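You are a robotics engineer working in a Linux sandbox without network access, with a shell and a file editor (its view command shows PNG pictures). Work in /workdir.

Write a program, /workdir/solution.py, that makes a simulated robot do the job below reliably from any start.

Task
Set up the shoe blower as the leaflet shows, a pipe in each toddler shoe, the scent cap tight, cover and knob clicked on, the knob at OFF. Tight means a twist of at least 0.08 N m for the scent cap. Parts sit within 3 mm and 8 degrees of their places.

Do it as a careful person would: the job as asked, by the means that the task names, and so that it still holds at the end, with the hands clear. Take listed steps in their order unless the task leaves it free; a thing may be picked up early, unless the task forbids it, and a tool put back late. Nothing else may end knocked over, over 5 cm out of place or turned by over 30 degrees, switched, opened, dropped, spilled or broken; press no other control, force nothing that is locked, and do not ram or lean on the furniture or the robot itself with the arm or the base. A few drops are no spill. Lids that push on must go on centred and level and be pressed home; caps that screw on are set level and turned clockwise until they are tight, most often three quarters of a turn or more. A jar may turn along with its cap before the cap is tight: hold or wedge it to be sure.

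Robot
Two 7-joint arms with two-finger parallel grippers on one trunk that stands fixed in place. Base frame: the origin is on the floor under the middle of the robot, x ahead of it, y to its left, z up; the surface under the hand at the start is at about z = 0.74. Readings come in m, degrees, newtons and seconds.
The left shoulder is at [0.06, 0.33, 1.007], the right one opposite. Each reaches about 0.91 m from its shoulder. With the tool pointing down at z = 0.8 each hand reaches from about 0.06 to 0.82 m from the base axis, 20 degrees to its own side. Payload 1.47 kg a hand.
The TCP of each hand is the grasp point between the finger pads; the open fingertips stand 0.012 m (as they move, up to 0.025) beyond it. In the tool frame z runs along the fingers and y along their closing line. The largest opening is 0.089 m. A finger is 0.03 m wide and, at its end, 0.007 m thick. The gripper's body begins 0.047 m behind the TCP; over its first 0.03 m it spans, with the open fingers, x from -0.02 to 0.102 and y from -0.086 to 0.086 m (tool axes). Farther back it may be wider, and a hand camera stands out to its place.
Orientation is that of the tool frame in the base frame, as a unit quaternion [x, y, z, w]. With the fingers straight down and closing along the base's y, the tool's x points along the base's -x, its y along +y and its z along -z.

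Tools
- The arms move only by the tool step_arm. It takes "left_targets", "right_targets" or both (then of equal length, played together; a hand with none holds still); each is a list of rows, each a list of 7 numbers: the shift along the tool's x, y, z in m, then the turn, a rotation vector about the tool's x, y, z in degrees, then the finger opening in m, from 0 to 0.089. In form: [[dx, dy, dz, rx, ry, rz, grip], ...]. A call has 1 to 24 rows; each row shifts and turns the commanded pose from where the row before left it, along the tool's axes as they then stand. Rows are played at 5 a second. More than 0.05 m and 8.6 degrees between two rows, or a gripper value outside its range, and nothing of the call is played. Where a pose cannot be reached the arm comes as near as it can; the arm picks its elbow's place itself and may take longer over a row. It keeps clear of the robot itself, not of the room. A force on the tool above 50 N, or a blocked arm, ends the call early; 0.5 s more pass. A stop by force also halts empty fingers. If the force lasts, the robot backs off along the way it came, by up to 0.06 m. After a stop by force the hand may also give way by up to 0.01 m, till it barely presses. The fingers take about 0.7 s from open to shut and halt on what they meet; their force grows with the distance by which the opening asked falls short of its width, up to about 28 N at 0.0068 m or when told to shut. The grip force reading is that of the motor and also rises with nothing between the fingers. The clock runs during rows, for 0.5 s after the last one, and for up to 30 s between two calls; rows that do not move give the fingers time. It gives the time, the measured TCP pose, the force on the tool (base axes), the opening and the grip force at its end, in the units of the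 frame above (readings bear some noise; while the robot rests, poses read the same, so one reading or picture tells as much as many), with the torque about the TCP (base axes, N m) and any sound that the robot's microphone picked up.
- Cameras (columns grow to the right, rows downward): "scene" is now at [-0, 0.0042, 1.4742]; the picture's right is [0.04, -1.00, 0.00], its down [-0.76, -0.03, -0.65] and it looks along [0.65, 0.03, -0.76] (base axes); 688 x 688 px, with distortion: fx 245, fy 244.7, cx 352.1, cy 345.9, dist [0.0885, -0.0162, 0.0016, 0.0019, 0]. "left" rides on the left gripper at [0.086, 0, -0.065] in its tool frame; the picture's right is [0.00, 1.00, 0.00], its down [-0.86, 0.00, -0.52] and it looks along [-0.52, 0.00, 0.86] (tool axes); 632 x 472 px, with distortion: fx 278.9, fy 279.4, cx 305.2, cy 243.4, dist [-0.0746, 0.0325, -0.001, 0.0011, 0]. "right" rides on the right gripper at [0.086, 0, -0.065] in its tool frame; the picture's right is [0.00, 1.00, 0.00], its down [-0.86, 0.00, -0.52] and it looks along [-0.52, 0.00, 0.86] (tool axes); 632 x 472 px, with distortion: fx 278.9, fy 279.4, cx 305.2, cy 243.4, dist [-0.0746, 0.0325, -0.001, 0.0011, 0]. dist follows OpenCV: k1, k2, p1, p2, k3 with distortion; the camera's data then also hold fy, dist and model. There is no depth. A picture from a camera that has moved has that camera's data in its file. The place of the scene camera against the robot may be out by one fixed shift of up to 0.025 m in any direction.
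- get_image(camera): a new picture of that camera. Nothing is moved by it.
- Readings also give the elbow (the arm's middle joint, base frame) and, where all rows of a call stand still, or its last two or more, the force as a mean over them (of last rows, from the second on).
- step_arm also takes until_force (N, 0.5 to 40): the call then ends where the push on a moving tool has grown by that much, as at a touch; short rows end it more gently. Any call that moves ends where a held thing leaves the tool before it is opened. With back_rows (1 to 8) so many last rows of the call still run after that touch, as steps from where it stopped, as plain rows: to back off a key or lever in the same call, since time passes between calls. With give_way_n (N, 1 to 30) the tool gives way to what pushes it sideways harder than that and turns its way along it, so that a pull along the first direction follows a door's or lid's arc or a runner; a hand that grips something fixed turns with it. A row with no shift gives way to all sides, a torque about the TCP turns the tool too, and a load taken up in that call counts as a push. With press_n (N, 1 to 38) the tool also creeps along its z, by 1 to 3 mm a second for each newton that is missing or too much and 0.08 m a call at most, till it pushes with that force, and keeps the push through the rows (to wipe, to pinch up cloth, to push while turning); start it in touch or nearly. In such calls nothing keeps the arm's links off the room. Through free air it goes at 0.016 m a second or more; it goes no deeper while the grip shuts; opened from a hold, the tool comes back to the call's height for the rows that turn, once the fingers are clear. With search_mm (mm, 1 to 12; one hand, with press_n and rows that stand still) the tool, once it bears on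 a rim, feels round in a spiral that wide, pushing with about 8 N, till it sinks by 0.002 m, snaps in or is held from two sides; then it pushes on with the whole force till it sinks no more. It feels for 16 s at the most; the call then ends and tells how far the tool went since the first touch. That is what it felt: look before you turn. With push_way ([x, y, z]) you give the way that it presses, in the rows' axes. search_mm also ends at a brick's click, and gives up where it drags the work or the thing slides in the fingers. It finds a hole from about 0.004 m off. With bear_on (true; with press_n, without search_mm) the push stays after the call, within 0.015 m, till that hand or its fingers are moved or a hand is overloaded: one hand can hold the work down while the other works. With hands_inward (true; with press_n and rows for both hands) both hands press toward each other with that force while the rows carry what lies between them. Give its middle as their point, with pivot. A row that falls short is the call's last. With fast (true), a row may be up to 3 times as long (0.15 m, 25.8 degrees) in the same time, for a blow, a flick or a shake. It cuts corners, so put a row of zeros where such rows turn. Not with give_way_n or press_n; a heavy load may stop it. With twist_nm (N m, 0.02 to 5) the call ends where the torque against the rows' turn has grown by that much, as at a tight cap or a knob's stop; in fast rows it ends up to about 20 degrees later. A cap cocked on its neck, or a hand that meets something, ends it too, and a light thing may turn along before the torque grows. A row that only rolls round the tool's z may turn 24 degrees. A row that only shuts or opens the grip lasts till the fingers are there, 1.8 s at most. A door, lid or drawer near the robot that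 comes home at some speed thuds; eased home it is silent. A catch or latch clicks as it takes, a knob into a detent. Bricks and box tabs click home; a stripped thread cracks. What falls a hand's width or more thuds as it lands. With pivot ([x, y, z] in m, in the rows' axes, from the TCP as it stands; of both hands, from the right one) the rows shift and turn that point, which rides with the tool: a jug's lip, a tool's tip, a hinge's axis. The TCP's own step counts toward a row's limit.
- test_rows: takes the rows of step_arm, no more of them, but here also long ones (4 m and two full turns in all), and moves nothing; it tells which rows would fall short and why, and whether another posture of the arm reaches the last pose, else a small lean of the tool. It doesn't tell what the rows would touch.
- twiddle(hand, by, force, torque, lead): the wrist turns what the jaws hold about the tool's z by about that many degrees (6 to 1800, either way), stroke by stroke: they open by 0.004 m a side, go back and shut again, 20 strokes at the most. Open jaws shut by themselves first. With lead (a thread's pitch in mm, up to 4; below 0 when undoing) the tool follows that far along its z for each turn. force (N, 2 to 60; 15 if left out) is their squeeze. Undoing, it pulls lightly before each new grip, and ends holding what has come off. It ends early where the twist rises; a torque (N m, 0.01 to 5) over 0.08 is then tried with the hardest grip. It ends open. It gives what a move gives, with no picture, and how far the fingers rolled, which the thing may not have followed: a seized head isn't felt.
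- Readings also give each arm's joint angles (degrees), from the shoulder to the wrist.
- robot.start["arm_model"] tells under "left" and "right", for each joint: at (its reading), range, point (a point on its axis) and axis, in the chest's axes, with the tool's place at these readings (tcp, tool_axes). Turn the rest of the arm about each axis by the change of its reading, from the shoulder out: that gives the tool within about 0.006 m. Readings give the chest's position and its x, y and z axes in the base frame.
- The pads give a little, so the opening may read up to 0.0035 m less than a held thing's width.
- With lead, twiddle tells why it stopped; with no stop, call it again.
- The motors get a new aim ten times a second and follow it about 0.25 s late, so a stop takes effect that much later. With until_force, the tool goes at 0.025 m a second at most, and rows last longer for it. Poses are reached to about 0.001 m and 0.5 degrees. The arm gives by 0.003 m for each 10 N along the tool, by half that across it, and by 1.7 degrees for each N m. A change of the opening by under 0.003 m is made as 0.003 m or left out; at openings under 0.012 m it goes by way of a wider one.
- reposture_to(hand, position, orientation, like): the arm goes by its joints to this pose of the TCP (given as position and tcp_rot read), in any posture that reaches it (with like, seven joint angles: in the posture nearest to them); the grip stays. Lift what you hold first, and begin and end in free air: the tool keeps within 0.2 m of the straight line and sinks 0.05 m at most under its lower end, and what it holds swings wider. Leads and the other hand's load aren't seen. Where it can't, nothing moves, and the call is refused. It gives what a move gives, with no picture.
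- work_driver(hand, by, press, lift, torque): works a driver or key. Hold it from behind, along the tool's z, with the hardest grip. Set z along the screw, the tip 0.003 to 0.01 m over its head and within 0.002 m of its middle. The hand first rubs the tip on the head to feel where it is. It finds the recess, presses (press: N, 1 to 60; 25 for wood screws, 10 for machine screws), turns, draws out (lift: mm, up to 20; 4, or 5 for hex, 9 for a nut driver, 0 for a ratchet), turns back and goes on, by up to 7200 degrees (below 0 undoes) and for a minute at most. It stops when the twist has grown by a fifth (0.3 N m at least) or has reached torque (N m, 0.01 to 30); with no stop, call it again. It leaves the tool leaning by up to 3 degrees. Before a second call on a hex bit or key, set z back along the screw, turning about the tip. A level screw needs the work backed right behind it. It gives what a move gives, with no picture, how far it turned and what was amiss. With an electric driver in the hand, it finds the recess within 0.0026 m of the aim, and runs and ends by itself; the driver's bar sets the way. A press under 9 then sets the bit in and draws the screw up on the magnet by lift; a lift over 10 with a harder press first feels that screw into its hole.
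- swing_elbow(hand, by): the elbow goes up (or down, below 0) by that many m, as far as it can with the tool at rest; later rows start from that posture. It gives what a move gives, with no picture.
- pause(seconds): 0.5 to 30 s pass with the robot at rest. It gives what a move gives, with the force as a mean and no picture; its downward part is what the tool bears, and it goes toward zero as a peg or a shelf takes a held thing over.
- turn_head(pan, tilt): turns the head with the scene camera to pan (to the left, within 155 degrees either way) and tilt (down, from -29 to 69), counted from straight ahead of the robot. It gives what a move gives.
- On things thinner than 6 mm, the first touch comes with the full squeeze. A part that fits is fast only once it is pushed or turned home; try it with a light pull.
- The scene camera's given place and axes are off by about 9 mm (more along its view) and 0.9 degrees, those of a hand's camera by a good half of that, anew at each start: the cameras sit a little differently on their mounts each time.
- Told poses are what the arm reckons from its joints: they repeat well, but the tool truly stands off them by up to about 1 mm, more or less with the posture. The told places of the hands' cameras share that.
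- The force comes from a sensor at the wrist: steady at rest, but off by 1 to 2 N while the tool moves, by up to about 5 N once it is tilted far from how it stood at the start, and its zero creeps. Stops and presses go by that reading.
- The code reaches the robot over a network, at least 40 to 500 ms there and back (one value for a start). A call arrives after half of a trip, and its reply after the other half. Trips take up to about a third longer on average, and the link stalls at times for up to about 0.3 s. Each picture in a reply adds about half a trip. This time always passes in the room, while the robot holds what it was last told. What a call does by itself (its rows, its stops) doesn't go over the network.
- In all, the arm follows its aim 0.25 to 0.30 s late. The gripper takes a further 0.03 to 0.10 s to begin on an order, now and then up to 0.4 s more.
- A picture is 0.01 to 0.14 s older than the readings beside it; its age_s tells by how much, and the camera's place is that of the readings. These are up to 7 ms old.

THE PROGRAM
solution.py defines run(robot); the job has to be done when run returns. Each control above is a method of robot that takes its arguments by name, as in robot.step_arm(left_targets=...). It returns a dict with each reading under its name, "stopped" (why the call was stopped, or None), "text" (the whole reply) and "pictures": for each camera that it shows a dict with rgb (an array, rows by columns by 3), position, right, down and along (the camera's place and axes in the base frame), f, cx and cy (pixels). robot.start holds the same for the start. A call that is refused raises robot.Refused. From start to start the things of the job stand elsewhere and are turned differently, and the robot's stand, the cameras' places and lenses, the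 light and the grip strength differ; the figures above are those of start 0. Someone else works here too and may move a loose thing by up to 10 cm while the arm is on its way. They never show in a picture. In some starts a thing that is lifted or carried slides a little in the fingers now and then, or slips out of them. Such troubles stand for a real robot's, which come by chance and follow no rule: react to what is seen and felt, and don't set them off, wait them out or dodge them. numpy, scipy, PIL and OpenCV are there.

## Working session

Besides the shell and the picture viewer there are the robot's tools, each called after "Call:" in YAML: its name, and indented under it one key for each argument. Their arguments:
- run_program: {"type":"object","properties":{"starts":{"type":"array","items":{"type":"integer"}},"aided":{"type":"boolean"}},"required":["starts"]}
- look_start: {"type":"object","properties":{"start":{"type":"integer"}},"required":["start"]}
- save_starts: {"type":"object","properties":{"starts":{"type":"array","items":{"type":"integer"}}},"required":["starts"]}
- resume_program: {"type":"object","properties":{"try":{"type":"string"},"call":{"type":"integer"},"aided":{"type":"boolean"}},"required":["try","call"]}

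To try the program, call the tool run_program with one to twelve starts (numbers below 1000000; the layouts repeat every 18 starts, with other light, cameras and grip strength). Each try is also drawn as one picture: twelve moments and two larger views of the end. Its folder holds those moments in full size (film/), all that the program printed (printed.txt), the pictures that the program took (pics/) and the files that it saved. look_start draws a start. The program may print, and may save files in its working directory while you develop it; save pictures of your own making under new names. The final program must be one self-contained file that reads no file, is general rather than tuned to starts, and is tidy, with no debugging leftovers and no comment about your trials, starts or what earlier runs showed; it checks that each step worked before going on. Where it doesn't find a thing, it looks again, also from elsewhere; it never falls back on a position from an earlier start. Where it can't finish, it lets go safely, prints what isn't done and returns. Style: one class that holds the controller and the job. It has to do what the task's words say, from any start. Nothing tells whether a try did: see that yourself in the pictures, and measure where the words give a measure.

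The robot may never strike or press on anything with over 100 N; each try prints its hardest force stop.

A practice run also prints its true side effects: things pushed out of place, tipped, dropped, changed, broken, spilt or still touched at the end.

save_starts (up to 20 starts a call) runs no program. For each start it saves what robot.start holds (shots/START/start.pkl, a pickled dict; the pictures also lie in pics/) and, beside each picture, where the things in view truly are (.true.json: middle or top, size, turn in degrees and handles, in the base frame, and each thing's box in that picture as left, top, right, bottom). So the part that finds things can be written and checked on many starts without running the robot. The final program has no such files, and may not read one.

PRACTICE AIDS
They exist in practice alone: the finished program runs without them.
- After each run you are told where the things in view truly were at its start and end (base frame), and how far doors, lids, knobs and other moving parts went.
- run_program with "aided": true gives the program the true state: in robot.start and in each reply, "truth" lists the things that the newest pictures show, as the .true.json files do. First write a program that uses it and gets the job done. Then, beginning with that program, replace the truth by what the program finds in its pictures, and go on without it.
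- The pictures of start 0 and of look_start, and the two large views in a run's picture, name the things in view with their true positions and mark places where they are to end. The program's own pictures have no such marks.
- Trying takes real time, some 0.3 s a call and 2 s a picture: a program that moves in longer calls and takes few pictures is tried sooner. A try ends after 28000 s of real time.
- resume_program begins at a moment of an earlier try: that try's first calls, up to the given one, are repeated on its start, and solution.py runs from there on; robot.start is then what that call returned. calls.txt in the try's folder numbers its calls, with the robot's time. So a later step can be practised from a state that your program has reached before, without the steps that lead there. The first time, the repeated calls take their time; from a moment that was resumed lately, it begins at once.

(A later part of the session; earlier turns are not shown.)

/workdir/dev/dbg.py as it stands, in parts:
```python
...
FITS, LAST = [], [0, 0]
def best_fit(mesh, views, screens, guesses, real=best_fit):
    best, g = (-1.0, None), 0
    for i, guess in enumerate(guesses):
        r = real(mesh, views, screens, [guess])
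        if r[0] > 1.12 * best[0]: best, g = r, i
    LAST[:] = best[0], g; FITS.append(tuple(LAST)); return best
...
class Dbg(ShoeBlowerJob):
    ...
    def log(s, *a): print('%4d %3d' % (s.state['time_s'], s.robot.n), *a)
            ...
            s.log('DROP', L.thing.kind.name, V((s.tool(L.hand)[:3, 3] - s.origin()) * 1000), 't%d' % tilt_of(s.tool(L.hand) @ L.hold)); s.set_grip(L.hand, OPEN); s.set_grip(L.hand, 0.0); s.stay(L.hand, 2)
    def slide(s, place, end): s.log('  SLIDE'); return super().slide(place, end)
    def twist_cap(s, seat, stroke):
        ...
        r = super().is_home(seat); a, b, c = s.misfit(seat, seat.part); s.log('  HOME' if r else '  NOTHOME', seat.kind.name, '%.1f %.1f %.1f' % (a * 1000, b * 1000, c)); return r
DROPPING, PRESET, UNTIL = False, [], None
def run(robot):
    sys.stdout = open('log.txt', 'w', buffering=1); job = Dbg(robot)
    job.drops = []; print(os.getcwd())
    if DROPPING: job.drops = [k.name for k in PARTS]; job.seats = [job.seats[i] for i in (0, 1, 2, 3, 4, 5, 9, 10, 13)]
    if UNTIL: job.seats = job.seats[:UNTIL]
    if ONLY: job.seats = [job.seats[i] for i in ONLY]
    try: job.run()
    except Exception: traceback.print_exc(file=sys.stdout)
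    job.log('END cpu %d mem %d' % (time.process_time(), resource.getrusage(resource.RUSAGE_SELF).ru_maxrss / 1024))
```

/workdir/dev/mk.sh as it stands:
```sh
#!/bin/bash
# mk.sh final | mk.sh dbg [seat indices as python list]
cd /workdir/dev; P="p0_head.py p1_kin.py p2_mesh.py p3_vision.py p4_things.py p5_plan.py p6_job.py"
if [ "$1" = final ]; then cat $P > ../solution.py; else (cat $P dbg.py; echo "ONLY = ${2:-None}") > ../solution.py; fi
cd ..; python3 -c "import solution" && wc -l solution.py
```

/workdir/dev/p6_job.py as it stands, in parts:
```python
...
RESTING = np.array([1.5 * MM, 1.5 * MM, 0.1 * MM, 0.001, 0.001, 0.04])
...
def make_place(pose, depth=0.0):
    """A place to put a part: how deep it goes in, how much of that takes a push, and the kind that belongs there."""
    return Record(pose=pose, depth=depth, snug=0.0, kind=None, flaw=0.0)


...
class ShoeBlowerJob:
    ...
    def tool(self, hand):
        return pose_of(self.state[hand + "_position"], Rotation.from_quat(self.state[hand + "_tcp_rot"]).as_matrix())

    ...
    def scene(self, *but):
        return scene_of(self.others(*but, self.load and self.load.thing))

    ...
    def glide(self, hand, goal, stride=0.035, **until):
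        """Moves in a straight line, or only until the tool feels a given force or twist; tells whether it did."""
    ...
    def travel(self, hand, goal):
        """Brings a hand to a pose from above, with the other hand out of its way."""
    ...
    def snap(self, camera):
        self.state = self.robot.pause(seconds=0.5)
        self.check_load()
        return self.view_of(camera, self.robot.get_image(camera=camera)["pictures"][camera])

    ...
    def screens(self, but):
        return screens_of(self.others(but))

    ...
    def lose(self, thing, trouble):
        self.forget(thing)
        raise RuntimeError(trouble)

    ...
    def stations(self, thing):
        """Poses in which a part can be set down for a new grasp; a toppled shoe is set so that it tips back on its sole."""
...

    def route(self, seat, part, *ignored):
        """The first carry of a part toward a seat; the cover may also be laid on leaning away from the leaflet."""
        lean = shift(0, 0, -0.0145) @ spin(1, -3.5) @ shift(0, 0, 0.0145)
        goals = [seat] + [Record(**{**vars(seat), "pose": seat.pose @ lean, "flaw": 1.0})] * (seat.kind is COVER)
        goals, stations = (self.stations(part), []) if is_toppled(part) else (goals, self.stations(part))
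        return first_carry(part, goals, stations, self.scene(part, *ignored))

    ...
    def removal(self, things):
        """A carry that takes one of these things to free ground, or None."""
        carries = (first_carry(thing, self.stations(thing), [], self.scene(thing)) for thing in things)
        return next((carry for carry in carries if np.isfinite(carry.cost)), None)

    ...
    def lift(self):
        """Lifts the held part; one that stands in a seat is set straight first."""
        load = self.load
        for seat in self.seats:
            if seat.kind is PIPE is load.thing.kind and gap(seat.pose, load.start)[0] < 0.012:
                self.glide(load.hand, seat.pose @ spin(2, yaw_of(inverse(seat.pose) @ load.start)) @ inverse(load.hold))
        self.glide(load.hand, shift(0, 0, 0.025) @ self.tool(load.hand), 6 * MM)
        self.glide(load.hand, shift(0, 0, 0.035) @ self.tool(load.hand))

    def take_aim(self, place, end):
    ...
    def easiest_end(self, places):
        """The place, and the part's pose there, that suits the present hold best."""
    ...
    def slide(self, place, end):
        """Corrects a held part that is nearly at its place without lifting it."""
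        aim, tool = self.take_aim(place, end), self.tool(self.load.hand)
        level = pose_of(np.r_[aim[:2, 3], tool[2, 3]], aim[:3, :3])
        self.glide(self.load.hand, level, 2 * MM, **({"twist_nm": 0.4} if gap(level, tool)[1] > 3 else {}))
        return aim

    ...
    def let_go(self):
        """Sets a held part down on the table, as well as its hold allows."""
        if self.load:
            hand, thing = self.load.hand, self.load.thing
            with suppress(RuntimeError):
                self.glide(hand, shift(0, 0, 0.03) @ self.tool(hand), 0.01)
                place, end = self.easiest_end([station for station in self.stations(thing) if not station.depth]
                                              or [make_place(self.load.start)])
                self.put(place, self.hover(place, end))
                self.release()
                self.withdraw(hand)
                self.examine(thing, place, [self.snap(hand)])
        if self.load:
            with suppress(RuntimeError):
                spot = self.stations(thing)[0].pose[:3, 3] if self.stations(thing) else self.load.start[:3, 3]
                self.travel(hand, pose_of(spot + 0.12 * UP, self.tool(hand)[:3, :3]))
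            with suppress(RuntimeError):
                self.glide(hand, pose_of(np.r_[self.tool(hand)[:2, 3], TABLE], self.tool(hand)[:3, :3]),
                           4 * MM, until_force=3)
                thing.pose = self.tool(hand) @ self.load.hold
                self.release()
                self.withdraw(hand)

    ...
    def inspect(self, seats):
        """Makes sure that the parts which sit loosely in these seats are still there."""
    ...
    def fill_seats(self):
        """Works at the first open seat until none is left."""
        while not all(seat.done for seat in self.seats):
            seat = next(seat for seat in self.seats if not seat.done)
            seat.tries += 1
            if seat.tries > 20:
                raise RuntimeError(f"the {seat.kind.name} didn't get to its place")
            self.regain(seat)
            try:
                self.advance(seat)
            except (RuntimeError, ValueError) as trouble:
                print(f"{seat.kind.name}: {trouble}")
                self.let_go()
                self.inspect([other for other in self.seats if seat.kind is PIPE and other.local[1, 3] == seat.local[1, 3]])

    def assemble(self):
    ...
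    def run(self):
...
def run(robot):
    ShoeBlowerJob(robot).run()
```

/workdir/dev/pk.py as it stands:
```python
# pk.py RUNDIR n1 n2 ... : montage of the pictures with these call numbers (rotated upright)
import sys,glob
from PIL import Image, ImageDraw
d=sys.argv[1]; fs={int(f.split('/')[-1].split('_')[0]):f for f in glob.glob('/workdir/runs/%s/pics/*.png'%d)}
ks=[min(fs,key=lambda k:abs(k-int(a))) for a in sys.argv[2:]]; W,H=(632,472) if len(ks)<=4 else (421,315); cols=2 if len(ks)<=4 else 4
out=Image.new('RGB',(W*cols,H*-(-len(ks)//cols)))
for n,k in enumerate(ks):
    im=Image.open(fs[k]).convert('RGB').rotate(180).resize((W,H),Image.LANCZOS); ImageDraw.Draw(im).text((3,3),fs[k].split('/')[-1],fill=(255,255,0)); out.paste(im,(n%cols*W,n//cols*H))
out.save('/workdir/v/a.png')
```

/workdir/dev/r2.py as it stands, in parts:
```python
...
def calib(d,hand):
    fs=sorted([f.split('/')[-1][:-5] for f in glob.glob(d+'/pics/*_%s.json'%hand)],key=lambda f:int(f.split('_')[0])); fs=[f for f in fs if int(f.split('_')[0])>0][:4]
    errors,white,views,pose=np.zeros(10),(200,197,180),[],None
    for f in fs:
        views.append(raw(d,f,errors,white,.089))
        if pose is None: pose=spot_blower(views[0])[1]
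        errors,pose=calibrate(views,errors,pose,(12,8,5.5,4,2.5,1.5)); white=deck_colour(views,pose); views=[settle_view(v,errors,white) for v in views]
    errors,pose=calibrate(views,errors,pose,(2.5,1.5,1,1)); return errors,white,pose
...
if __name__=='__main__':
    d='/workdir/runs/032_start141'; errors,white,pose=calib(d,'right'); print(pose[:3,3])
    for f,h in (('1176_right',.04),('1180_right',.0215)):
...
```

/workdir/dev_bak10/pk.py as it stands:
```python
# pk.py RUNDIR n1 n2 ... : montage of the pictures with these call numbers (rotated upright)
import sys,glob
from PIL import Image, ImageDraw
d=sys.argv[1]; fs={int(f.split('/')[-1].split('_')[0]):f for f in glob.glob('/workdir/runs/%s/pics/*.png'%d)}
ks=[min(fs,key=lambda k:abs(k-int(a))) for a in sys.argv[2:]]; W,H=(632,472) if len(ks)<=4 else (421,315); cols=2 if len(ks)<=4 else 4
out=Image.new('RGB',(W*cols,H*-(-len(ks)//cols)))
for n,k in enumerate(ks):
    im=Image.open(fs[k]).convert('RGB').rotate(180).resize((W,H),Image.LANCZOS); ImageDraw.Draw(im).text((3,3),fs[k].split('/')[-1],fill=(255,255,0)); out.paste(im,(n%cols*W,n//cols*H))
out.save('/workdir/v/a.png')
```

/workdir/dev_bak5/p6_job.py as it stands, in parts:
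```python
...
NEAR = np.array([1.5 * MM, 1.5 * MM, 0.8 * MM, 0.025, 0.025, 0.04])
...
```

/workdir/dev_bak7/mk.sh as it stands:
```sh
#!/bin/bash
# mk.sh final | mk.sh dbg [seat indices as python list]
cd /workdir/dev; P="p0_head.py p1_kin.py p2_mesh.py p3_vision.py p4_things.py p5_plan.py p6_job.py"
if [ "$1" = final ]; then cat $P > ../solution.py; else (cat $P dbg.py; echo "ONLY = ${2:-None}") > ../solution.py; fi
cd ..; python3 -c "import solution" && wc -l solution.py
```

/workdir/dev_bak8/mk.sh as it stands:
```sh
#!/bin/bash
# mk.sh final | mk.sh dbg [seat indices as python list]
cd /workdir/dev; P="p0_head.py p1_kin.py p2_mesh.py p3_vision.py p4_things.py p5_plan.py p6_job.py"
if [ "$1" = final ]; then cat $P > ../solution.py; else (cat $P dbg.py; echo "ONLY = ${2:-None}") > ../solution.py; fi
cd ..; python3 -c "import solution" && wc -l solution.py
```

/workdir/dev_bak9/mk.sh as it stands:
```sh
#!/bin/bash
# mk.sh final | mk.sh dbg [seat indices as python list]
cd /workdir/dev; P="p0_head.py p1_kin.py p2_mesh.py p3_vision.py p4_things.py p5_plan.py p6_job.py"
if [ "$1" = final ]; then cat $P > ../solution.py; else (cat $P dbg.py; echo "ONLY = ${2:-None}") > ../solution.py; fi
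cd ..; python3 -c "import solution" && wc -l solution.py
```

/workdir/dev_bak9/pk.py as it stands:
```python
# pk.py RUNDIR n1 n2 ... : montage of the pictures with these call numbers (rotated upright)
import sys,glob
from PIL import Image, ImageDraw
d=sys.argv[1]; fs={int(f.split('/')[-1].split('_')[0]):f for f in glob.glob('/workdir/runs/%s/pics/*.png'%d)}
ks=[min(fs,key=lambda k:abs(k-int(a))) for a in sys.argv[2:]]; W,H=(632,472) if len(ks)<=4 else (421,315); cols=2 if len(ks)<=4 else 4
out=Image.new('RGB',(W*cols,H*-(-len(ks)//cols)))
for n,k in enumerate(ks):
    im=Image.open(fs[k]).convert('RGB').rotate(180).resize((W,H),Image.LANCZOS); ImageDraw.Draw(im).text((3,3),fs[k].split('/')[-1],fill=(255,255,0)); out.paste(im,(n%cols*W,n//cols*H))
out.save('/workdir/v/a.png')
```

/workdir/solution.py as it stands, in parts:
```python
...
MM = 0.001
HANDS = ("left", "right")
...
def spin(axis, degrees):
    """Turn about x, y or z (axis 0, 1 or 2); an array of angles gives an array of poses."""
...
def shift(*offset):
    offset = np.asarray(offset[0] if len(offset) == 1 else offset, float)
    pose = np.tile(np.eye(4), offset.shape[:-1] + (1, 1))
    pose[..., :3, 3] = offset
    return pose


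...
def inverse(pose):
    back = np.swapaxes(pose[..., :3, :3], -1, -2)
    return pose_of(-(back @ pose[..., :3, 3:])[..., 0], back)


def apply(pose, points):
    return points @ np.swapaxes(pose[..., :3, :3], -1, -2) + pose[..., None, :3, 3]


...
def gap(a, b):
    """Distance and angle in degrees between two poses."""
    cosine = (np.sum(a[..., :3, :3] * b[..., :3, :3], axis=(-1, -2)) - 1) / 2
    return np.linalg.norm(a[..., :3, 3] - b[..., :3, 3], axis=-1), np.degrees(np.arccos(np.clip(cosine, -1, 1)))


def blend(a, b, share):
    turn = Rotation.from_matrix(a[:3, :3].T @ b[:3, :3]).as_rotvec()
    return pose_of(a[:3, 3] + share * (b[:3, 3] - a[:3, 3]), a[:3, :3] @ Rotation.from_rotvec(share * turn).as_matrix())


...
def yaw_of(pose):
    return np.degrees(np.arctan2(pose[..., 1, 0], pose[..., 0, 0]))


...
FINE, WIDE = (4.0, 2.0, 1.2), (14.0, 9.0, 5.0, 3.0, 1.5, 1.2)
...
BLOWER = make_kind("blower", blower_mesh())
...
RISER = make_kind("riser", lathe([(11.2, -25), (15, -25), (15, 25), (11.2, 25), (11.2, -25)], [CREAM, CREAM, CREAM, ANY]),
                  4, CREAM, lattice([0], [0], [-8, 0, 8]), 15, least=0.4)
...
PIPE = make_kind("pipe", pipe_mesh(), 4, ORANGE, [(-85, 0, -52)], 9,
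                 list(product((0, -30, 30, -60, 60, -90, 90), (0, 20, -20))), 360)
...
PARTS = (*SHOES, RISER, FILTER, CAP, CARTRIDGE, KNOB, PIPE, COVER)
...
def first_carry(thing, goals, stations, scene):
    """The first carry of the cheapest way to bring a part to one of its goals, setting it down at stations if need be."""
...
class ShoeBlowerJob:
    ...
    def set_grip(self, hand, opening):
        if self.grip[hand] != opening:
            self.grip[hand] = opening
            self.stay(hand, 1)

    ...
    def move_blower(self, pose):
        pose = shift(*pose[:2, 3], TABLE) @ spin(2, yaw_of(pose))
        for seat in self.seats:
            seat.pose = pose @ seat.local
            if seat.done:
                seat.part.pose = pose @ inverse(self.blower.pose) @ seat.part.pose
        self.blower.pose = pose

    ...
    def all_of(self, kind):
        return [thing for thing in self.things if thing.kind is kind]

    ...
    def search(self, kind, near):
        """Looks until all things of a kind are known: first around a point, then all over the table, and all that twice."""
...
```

```bash
cd /workdir && python3 dev/pk.py 032_start141 2138 2152 2166 2174 2186 2206 2220 2256 2271 2289 2308 2325 2350 2377 2417 2444 && cp v/a.png v/b.png && python3 dev/pk.py 032_start141 2467 2497 2520 2540 2558 2572 2619 2729 2779 2799 2868 2916 2987 3033 3050 3068
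```

```text
(no output)
```

View /workdir/v/b.png

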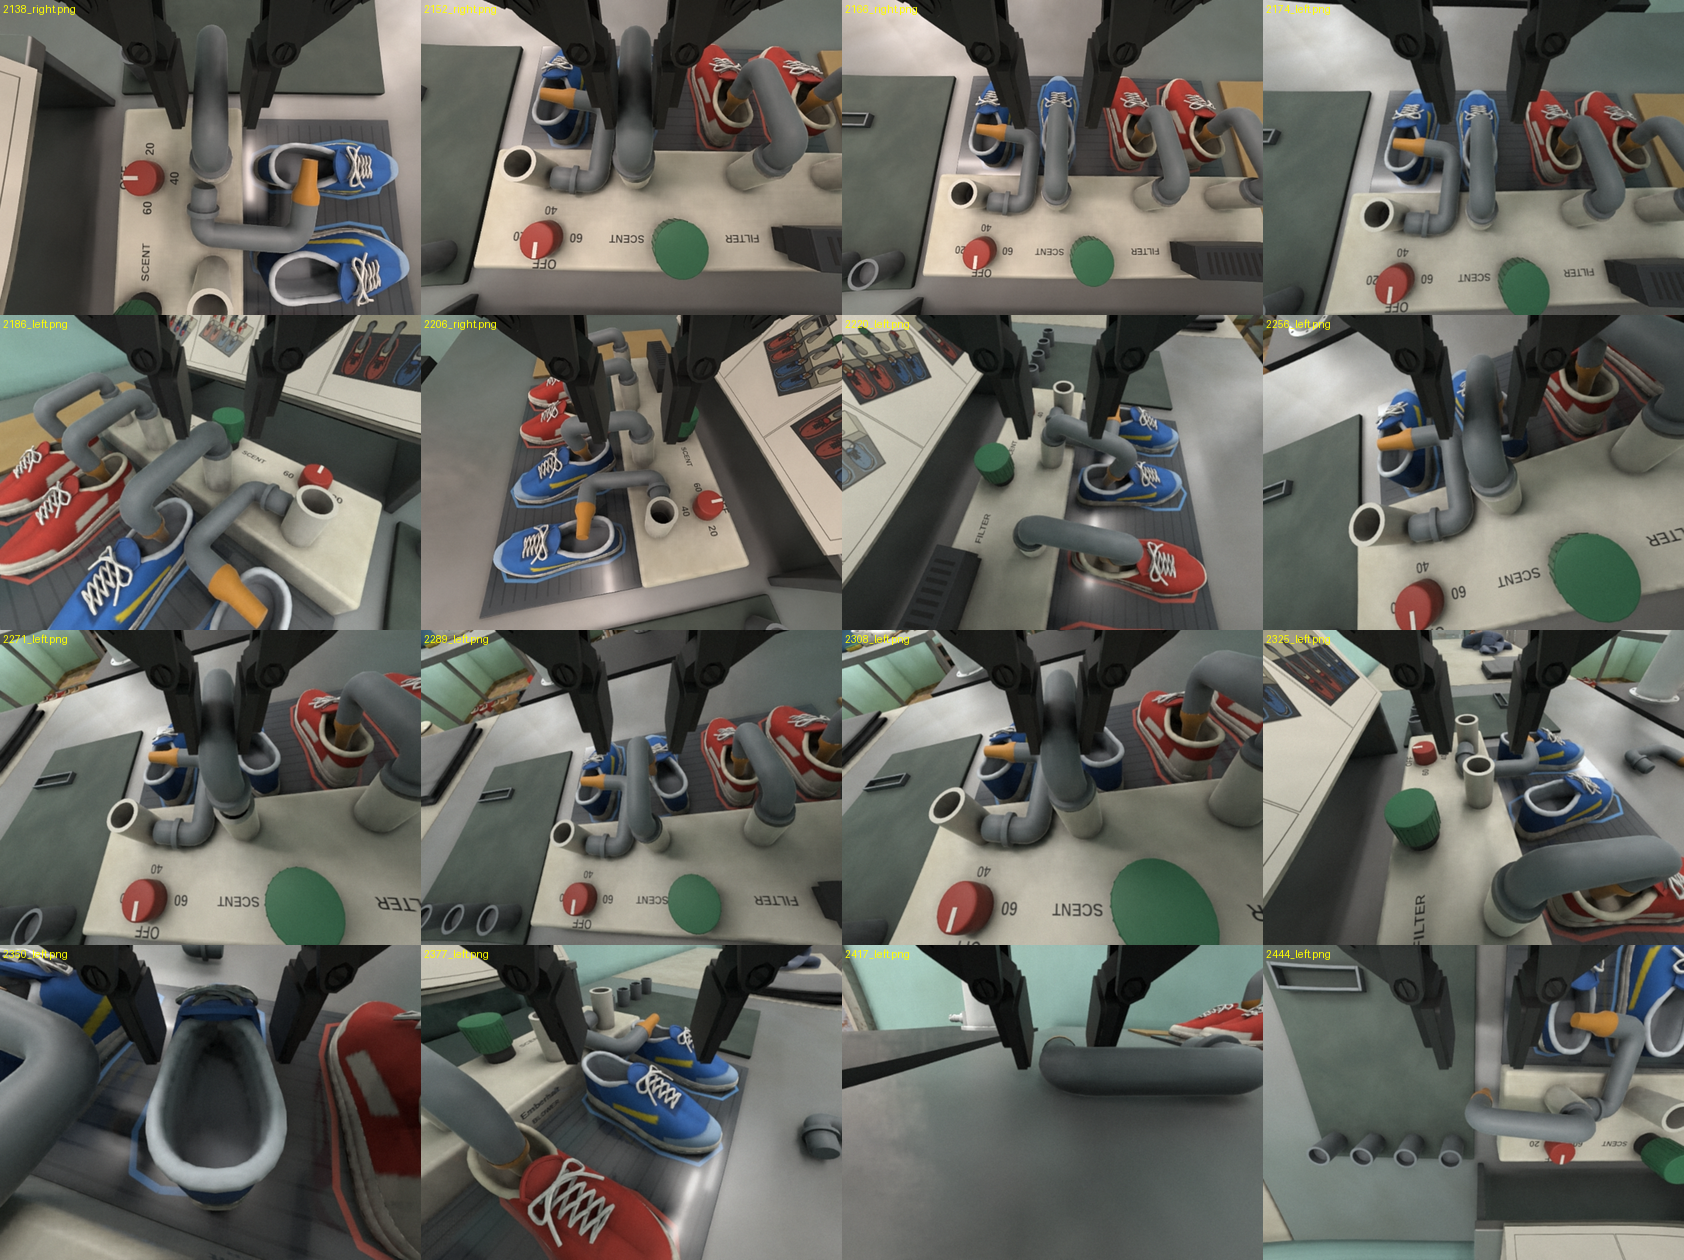

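View /workdir/v/a.png

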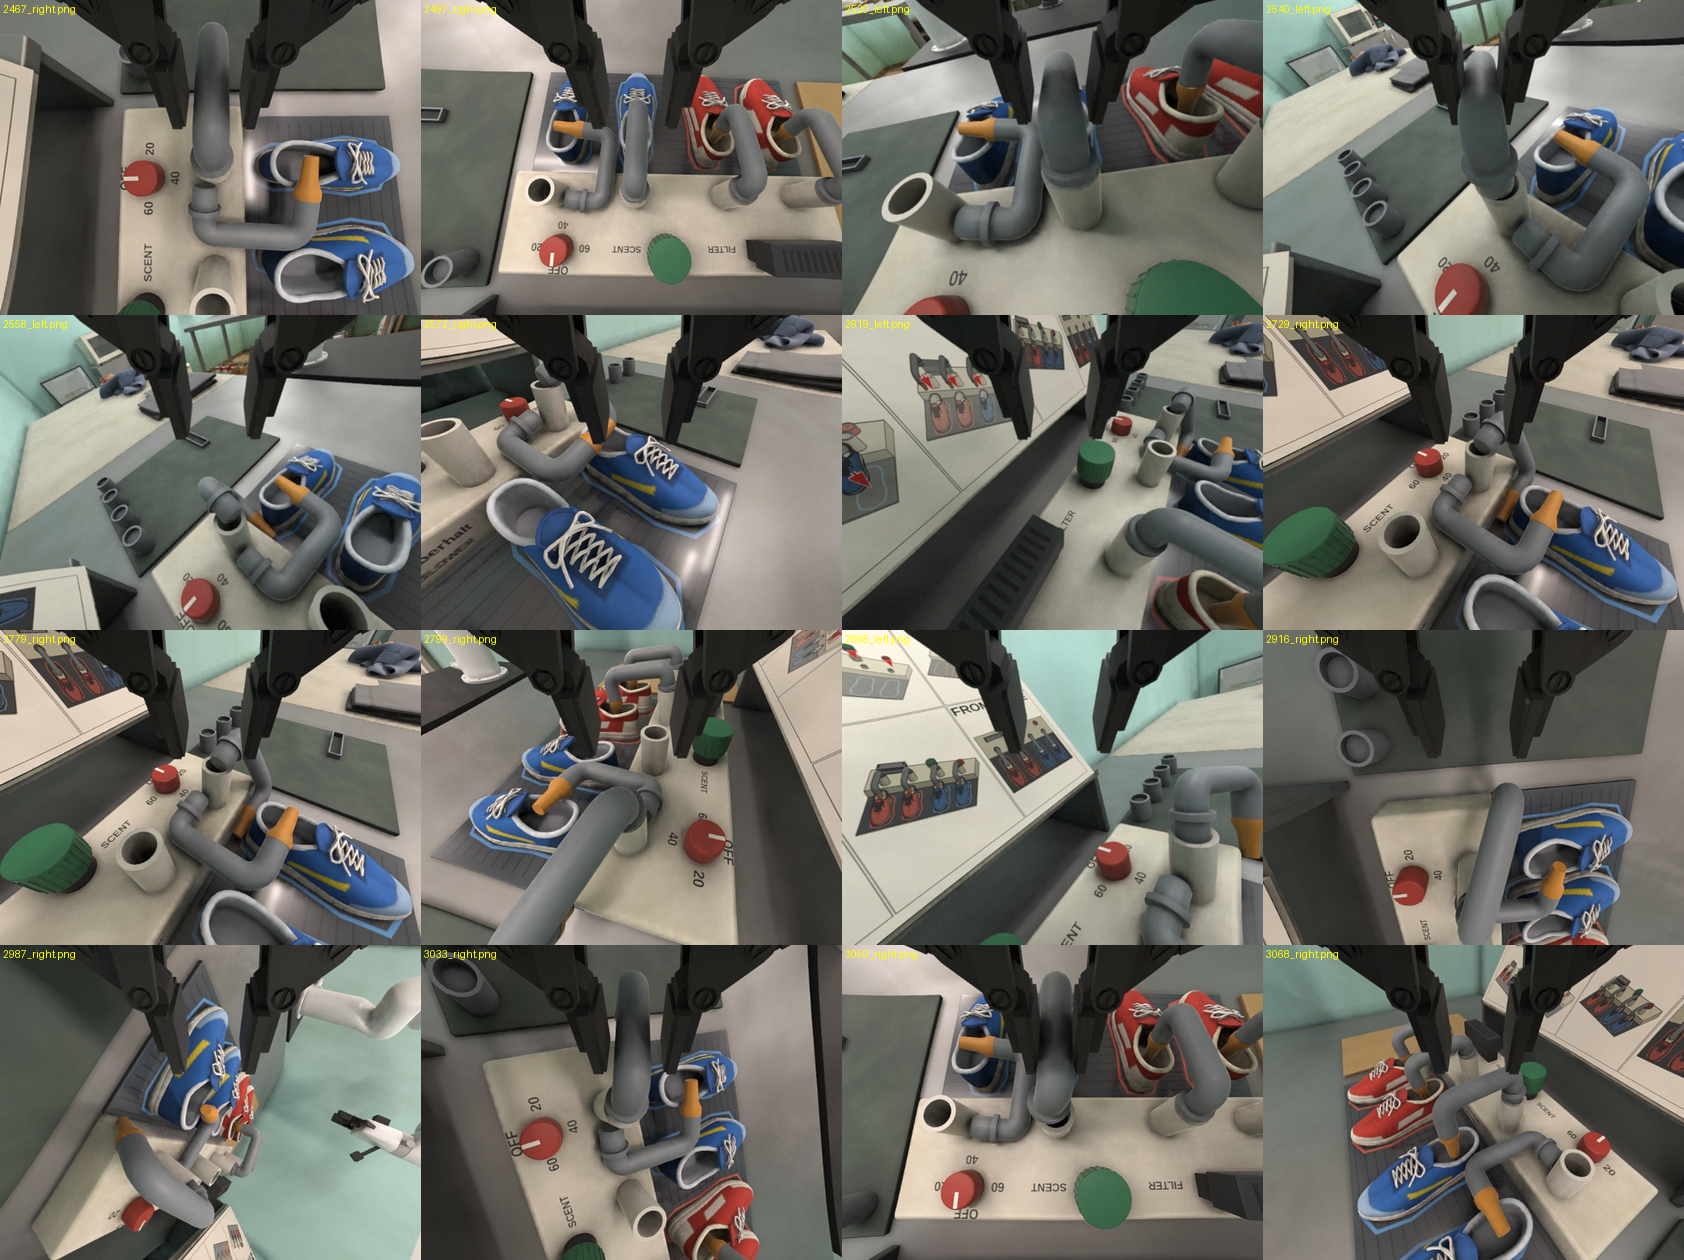

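```bash
cd /workdir && sed -n '/^def likely_poses/,$p' dev/p3_vision.py
```

```text
def likely_poses(kind, views, low, high, most):
    """Rough poses of things of one kind within a box whose bottom is the table, the likeliest first."""
    random = np.random.default_rng(0)
    anchors = paint_peaks(views, kind.paint, kind.radius, low, high, 2 * most + 6)
    if len(anchors) == 0:
        return []
    poses = np.concatenate(shift(anchors)[:, None, None] @ kind.rests)
    middle = kind.mesh.skin.mean(0)
    for keep, play in ((8, 1.0), (6, 0.7), (5, 0.5), (4, 0.3), (4, 0.0)):
        height = apply(poses, kind.hull)[..., 2].min(-1) - low[2]
        aloft = height > 30 * MM
        poses[..., 2, 3] += np.where(aloft, 0, np.clip(height, 0, 8 * MM) - height)
        scores = rough_scores(kind.mesh, poses.reshape(-1, 4, 4), views).reshape(aloft.shape) * np.where(aloft, 0.7, 1)
        best = np.argsort(-scores.max(1))[:keep * (most + 1)]
        poses = np.take_along_axis(poses[best], np.argsort(-scores[best])[:, :4, None, None], 1)
        if play:
            changes = random.normal(size=(64, 6)) * play * np.repeat([4 * MM, 0.12], 3)
            changes[:4] = 0
            poses = np.tile(poses, (1, 16, 1, 1)) @ shift(middle) @ twist(changes) @ shift(-middle)
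    return poses[:, 0]


def turned_to_marks(kind, pose, views):
    """Of the poses with the same outline, the one whose light and dark marks the pictures show.

    A knob on its side counts as having its mark down; its turn is read once it stands again.
    """
    poses = pose @ kind.lookalikes
    credit = np.zeros(len(poses))
    for view, (light, dark, normal, contrast) in product(views, kind.marks):
        (light, _), (dark, depth) = project(view, apply(poses, light)), project(view, apply(poses, dark))
        facing = poses[:, :3, :3] @ normal @ unit(view.pose[:3, 3] - pose[:3, 3])
        weight = (np.maximum(facing - 0.25, 0)
                  * lookup(view.clear, light).all(1) * lookup(view.clear, dark).all(1) / depth[:, 0] ** 2)
        pale = lookup(view.rgb[..., 1], light).mean(1) if light.size else 0.2 * view.white[1]
        ratio = (pale + 8) / (lookup(view.rgb[..., 1], dark).mean(1) + 8)
        credit += weight * np.tanh((np.log(ratio) / contrast - 1) / 3)
    best = poses[np.argmax(credit)]
    return best @ spin(2, np.degrees(np.arctan2(-best[2, 1], -best[2, 0]))) if kind is KNOB and lean_of(best) > 45 else best


def levelled(kind, pose):
    """The pose turned about the part's middle until its most upright axis is plumb."""
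    axis = pose[:3, np.argmax(np.abs(pose[2, :3]))]
    middle = apply(pose, kind.mesh.skin).mean(0)
    return shift(middle) @ pose_of(np.zeros(3), turn_onto(axis * np.sign(axis[2]), UP)) @ shift(-middle) @ pose


def rested(kind, pose, supports):
    """The pose laid flat on the nearest of some heights, if it is nearly so."""
    level = levelled(kind, pose)
    above = apply(level, kind.hull)[:, 2].min() - np.array(supports)
    for flat in (shift(0, 0, -above[np.argmin(np.abs(above))]) @ level, level):
        if np.linalg.norm(apply(flat, kind.hull) - apply(pose, kind.hull), axis=1).max() < 3 * MM:
            return flat
    return pose


def refined(kind, pose, views, screens):
    """The best fit near a rough pose, and its score."""
    tries = []
    wide = (8.0, 5.0, 3.0, 1.5, 1.0)
    for start, blurs in ((pose, (3.0, 1.5, 1.0)), (pose, wide), (levelled(kind, pose), wide[1:])):
        end = fit(kind.mesh, start, views, screens, LOOSE, blurs)
        tries.append((agreement(kind.mesh, end, views, screens), end))
    return max(tries, key=lambda entry: entry[0])


def without(view, things):
    """The view with these things blotted out."""
    blot = np.zeros(view.clear.shape, np.uint8)
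    for thing in things:
        pixels, depth = project(view, apply(thing.pose, thing.kind.mesh.skin))
        column, row = np.rint(pixels[lookup(view.valid, pixels) & (depth > 0.03)]).astype(int).T
        blot[row, column] = 1
    blot = cv2.erode(cv2.dilate(blot, np.ones((11, 11), np.uint8)), np.ones((9, 9), np.uint8))
    return Record(**{**vars(view), "clear": view.clear & (blot == 0)})


def screens_of(things):
    return [apply(thing.pose, thing.kind.mesh.triangles) for thing in things]


def sunk_into(kind, pose, thing):
    """The share of a part's top and sides that would lie in another thing."""
    points = apply(inverse(thing.pose) @ pose, kind.mesh.skin[kind.mesh.normals @ pose[2, :3] > -0.5][::6])
    distance, nearest = thing.kind.tree.query(points)
    depth = np.sum((thing.kind.mesh.skin[nearest] - points) * thing.kind.mesh.normals[nearest], 1)
    return np.mean((depth > -1.5 * MM) & (distance < np.maximum(4 * MM, 1.5 * depth)))


def seek(kind, views, low, high, known, wanted):
    """Finds up to so many things of one kind within a box, besides the known things."""
    found = []
    while len(found) < wanted:
        count, alike = len(found), [thing for thing in known + found if kind.paint in thing.kind.mesh.paints]
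        screens = screens_of(known + found)
        rough = likely_poses(kind, [without(view, alike) for view in views], low, high, wanted - count)
        fits = [fit(kind.mesh, pose, views, screens, LOOSE) for pose in rough
                if all(sunk_into(kind, pose, thing) < 0.5 for thing in alike)]
        scores = np.array([agreement(kind.mesh, pose, views, screens) for pose in fits])
        for index in np.argsort(-scores):
            if len(found) < wanted and all(sunk_into(kind, fits[index], thing) < 0.2 for thing in known + found):
                score, pose = refined(kind, fits[index], views, screens_of(known + found))
                if score < kind.least * (1.3 if len(found) > count else 1):
                    break
                found.append(Record(kind=kind, pose=turned_to_marks(kind, pose, views), score=score))
        if len(found) == count:
            break
    return found
```

```bash
cd /workdir && python3 - <<'E'
p='dev/p6_job.py'; s=open(p).read()
def rep(old,new):
    global s
    assert s.count(old)==1, old; s=s.replace(old,new)
rep('''        carries = (first_carry(thing, self.stations(thing), [], self.scene(thing)) for thing in things)
''','''        carries = (first_carry(thing, self.free_ground(thing), [], self.scene(thing))
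                   for thing in things if self.free_ground(thing))
''')
rep('''    def route(self, seat, part, *ignored):
''','''    def free_ground(self, thing):
        return [station for station in self.stations(thing) if not station.depth]

    def route(self, seat, part, *ignored):
''')
rep('''                place, end = self.easiest_end([station for station in self.stations(thing) if not station.depth]
                                              or [make_place(self.load.start)])
''','''                place, end = self.easiest_end(self.free_ground(thing) or [make_place(self.load.start)])
''')
rep('''        """Lifts the held part; one that stands in a seat is set straight first."""
        load = self.load
        for seat in self.seats:
            if seat.kind is PIPE is load.thing.kind and gap(seat.pose, load.start)[0] < 0.012:
                self.glide(load.hand, seat.pose @ spin(2, yaw_of(inverse(seat.pose) @ load.start)) @ inverse(load.hold))
        self.glide(load.hand, shift(0, 0, 0.025) @ self.tool(load.hand), 6 * MM)
        self.glide(load.hand, shift(0, 0, 0.035) @ self.tool(load.hand))
''','''        """Lifts the held part; a pipe that stands in a riser is set straight first, and has to leave the riser behind."""
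        load = self.load
        seat = next((seat for seat in self.seats
                     if seat.kind is PIPE is load.thing.kind and gap(seat.pose, load.start)[0] < 0.012), None)
        if seat:
            self.glide(load.hand, seat.pose @ spin(2, yaw_of(inverse(seat.pose) @ load.start)) @ inverse(load.hold))
        self.glide(load.hand, shift(0, 0, 0.025) @ self.tool(load.hand), 6 * MM)
        self.glide(load.hand, shift(0, 0, 0.035) @ self.tool(load.hand))
        if seat and self.beneath(seat)[0].done:
            self.check_riser(self.beneath(seat)[0])

    def beneath(self, seat):
        """The seats of the riser and of the shoe that go with a pipe's seat."""
        return [other for other in self.seats if seat.kind is PIPE is not other.kind and other.local[1, 3] == seat.local[1, 3]]

    def check_riser(self, seat):
        """Makes sure that a riser stands on its spigot; the held pipe is moved aside if the first look leaves doubt."""
        load, first = self.load, self.tool(self.load.hand)
        for aside in (0.0, 0.035, -0.035):
            if aside:
                self.travel(load.hand, first @ shift(-0.02, aside, 0))
            view = self.snap(load.hand)
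            load.thing.pose = view.tool @ load.hold
            if best_fit(RISER.mesh, [view], self.screens(seat.part), [(seat.pose, RESTING, FINE)])[0] > 0.8 * RISER.least:
                return
        self.lose(seat.part, "its riser has come off the spigot")
''')
rep('''        """Works at the first open seat until none is left."""
        while not all(seat.done for seat in self.seats):
            seat = next(seat for seat in self.seats if not seat.done)
''','''        """Works at the open seats in their order; of those for one kind, one that has been begun is finished first."""
        while not all(seat.done for seat in self.seats):
            seats = [seat for seat in self.seats if not seat.done]
            seat = min((seat for seat in seats if seat.kind is seats[0].kind), key=lambda seat: seat.part is None)
''')
rep('''                self.inspect([other for other in self.seats if seat.kind is PIPE and other.local[1, 3] == seat.local[1, 3]])
''','''                self.inspect(self.beneath(seat))
''')
open(p,'w').write(s)
p='dev/dbg.py'; s=open(p).read()
rep("    def slide(s, place, end)","    def check_riser(s, seat):\n        n = len(FITS)\n        try: super().check_riser(seat)\n        finally: s.log('    RISER p%d' % s.robot.pic, ['%.2f' % f[0] for f in FITS[n:]])\n    def slide(s, place, end)")
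rep("DROPPING, PRESET, UNTIL = False, [], None","DROPPING, PRESET, UNTIL, PRELUDE = False, [], None, None")
rep("    try: job.run()","    if PRELUDE: PRELUDE(job)\n    try: job.run()")
open(p,'w').write(s)
E
cat > dev/cn.py <<'E'
# cn.py RUNDIR picnumber... : call numbers of these pictures
import sys,glob
d='/workdir/runs/'+sys.argv[1]; ns=sorted(int(f.split('/')[-1].split('_')[0]) for f in glob.glob(d+'/pics/*.png')); ns=[n for n in ns if n]
cs=[l.split()[0] for l in open(d+'/calls.txt') if 'get_image' in l]; print(len(ns),len(cs),[cs[ns.index(int(a))] for a in sys.argv[2:]])
E
python3 dev/cn.py 032_start141 1148 1176 1180 1196; python3 dev/cn.py 032_start139 994; python3 dev/cn.py 032_start140 1140
dev/mk.sh dbg && echo "PRESET = list(range(15))+[15]" >> solution.py; sed -i 's/^PRESET = .*/PRESET = list(range(16))/' solution.py; tail -2 solution.py
```

```text
506 506 ['1089', '1117', '1121', '1137']
159 159 ['936']
210 210 ['1079']
2114 solution.py
ONLY = None
PRESET = list(range(16))
```

```bash
cd /workdir && sed -i 's/^PRESET = .*/PRESET = [i for i in range(16) if i != 8]/' solution.py; tail -1 solution.py
```

```text
PRESET = [i for i in range(16) if i != 8]
```

Call:
resume_program:
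  try: "032_start141"
  call: 1137
  aided: true

```text
start 141: the program ran to its end; ended at 1510 s after 24 calls; force stops 0; side effects: none; picture: runs/033_start141/film.png
truly, at the start (base frame, m): riser tube middle [0.603, -0.205, 0.773], turned -90.0 degrees; air pipe middle [0.709, -0.205, 0.789], turned -90.0 degrees; riser tube middle [0.603, -0.263, 0.773], turned -90.0 degrees; air pipe middle [0.709, -0.263, 0.789], turned -90.0 degrees; riser tube middle [0.603, -0.321, 0.773], turned -90.0 degrees; air pipe middle [0.709, -0.321, 0.789], turned -90.0 degrees; riser tube middle [0.509, -0.384, 0.773], turned 76.0 degrees; air pipe middle [0.747, -0.453, 0.754], turned 37.0 degrees; air filter middle [0.563, -0.362, 0.77], turned -90.0 degrees; scent cartridge middle [0.54, -0.205, 0.769], turned -90.0 degrees; red toddler shoe middle [0.495, 0.402, 0.778], turned -86.0 degrees; red toddler shoe middle [0.675, 0.402, 0.778], turned -92.0 degrees; blue toddler shoe middle [0.585, 0.41, 0.778], turned -93.0 degrees; blue toddler shoe middle [0.799, 0.475, 0.778], turned -145.0 degrees; filter cover middle [0.44, -0.321, 0.761], turned 115.0 degrees; scent cap middle [0.483, -0.222, 0.763], turned -156.0 degrees
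truly, at the end (base frame, m): riser tube middle [0.661, 0.218, 0.811], turned -127.0 degrees; air pipe middle [0.619, 0.013, 0.824], turned -90.0 degrees; riser tube middle [0.661, 0.013, 0.811], turned -71.0 degrees; air pipe middle [0.619, 0.122, 0.824], turned -89.0 degrees; riser tube middle [0.693, -0.103, 0.799], turned -126.0 degrees; air pipe middle [0.619, 0.219, 0.824], turned -91.0 degrees; riser tube middle [0.661, 0.123, 0.811], turned 28.0 degrees; air pipe middle [0.629, -0.055, 0.804], turned 86.0 degrees; red toddler shoe middle [0.539, 0.219, 0.776], turned 180.0 degrees; red toddler shoe middle [0.539, 0.123, 0.776], turned -180.0 degrees; blue toddler shoe middle [0.539, -0.082, 0.776], turned 180.0 degrees; blue toddler shoe middle [0.538, 0.013, 0.776], turned 180.0 degrees; filter cover middle [0.724, 0.193, 0.819], turned 90.0 degrees; scent cap middle [0.724, 0.048, 0.816], turned 133.0 degrees; timer knob middle [0.724, -0.072, 0.796], turned -89.0 degrees; draining board middle [0.63, 0.406, 0.744], turned -90.0 degrees
```

```bash
cd /workdir && cat runs/033_start141/log.txt; cat runs/033_start141/moves.txt | cut -c1-170
```

```text
/workdir/runs/033_start141
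Stopped: the blower wasn't found
Not done: cartridge, filter, knob, cap, cover, riser, riser, riser, riser, red shoe, blue shoe, red shoe, blue shoe, pipe, pipe, pipe, pipe
1510  24 END cpu 3 mem 139
1 1477 repo l  (380.0 420.2 1029.9) F (-0.5 0.9 1.5) M [-0.13, -0.07, 0.0] w64.4 [-6, -29, -8, 133, -4, 76, -12]  
2 1479 repo r  (380.0 -420.2 1029.9) F (-0.1 0.4 1.2) M [-0.04, 0.0, -0.01] w32.8 [7, -30, -18, 133, -10, 76, -6]  
5 1484 repo l  (420.1 179.4 1079.6) F (-0.1 0.7 1.6) M [-0.12, -0.02, 0.0] w64.4 [44, -18, -18, 116, -6, 82, -152]  
8 1487 repo l  (419.9 180.3 1079.8) F (-0.4 1.2 1.7) M [-0.19, -0.06, 0.0] w64.4 [47, -18, -21, 116, -6, 82, -116]  
11 1490 repo l  (419.8 179.5 1080.2) F (-0.5 1.6 2.0) M [-0.25, -0.08, 0.01] w64.4 [97, -37, -54, 114, -29, 90, -165]  
14 1496 repo l  (379.6 419.7 1029.8) F (-0.4 1.1 1.5) M [-0.17, -0.06, 0.0] w64.4 [14, -32, -24, 133, -12, 77, -4]  
15 1499 repo r  (420.2 -179.8 1080.1) F (-0.1 0.1 1.2) M [0.01, -0.01, -0.02] w32.8 [46, -18, -19, 116, -6, 82, -152]  
18 1503 repo r  (419.8 -180.1 1079.6) F (-0.3 0.3 1.5) M [0.0, -0.03, -0.02] w32.8 [97, -37, -54, 114, -29, 90, -165]  
21 1506 repo r  (419.9 -179.9 1080.5) F (0.0 0.3 1.5) M [-0.02, 0.0, -0.02] w32.8 [66, -22, -35, 116, -13, 83, -111]  
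24 1510 repo r  (379.9 -420.2 1030.0) F (0.0 0.3 0.9) M [-0.03, 0.01, -0.02] w32.8 [14, -32, -24, 133, -13, 77, -3]  
```

```bash
cd /workdir && cat > dev/res.py <<'E'
# res.py RUNDIR 'preset list' : prints a dev prelude that takes the calibration from that run's survey
exec(open('/workdir/dev/r2.py').read().split("if __name__=='__main__':\n    d=")[0])
d='/workdir/runs/'+sys.argv[1]; C={h:calib(d,h) for h in HANDS}
print('PRESET =',sys.argv[2]); print('CAL =',{h:(C[h][0].tolist(),list(map(float,C[h][1]))) for h in HANDS}); print('POSE = np.array(%s)'%blend(C['left'][2],C['right'][2],.5).tolist())
print('''
def _find(s):
    for h in HANDS: s.errors[h], s.white[h] = np.array(CAL[h][0]), CAL[h][1]; s.grip[h] = None
    s.blower = Record(kind=BLOWER, pose=POSE); s.things.append(s.blower); s.move_blower(POSE)
    if "BEFORE" in globals(): BEFORE(s)
    for h in HANDS: s.set_grip(h, 0.05)
def _survey(s):
    for kind in PARTS:
        if len(s.all_of(kind)) < kind.count: s.search(kind, apply(POSE, np.array([NEAR.get(kind.name, (0, -.13, 0))]))[0])
Dbg.find_blower, Dbg.survey, NEAR = _find, _survey, {}
''')
E
dev/mk.sh dbg && python3 dev/res.py 032_start141 '[i for i in range(16) if i != 8]' > dev/pre141.py && cat dev/pre141.py >> solution.py && python3 -c "import solution; print(solution.POSE[:3,3].tolist())"
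```

```text
2114 solution.py
[0.661772201848454, 0.0690338202443315, 0.7400344084120294]
```

Call:
resume_program:
  try: "032_start141"
  call: 1137
  aided: true

```text
start 141: the program ran to its end; ended at 3047 s after 1042 calls; force stops 0; side effects: none; picture: runs/034_start141/film.png
truly, at the start (base frame, m): riser tube middle [0.603, -0.205, 0.773], turned -90.0 degrees; air pipe middle [0.709, -0.205, 0.789], turned -90.0 degrees; riser tube middle [0.603, -0.263, 0.773], turned -90.0 degrees; air pipe middle [0.709, -0.263, 0.789], turned -90.0 degrees; riser tube middle [0.603, -0.321, 0.773], turned -90.0 degrees; air pipe middle [0.709, -0.321, 0.789], turned -90.0 degrees; riser tube middle [0.509, -0.384, 0.773], turned 76.0 degrees; air pipe middle [0.747, -0.453, 0.754], turned 37.0 degrees; air filter middle [0.563, -0.362, 0.77], turned -90.0 degrees; scent cartridge middle [0.54, -0.205, 0.769], turned -90.0 degrees; red toddler shoe middle [0.495, 0.402, 0.778], turned -86.0 degrees; red toddler shoe middle [0.675, 0.402, 0.778], turned -92.0 degrees; blue toddler shoe middle [0.585, 0.41, 0.778], turned -93.0 degrees; blue toddler shoe middle [0.799, 0.475, 0.778], turned -145.0 degrees; filter cover middle [0.44, -0.321, 0.761], turned 115.0 degrees; scent cap middle [0.483, -0.222, 0.763], turned -156.0 degrees
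truly, at the end (base frame, m): riser tube middle [0.661, 0.218, 0.811], turned -121.0 degrees; air pipe middle [0.619, -0.08, 0.824], turned -91.0 degrees; riser tube middle [0.661, 0.013, 0.811], turned -67.0 degrees; air pipe middle [0.619, 0.123, 0.824], turned -91.0 degrees; riser tube middle [0.661, -0.082, 0.811], turned 153.0 degrees; air pipe middle [0.619, 0.013, 0.825], turned -90.0 degrees; riser tube middle [0.661, 0.123, 0.811], turned 30.0 degrees; air pipe middle [0.619, 0.219, 0.824], turned -91.0 degrees; red toddler shoe middle [0.539, 0.219, 0.776], turned 179.0 degrees; red toddler shoe middle [0.539, 0.123, 0.776], turned -180.0 degrees; blue toddler shoe middle [0.539, -0.082, 0.776], turned 180.0 degrees; blue toddler shoe middle [0.538, 0.013, 0.776], turned 180.0 degrees; filter cover middle [0.724, 0.193, 0.819], turned 90.0 degrees; scent cap middle [0.724, 0.048, 0.816], turned 133.0 degrees; timer knob middle [0.724, -0.072, 0.796], turned -89.0 degrees; draining board middle [0.63, 0.406, 0.744], turned -90.0 degrees
```

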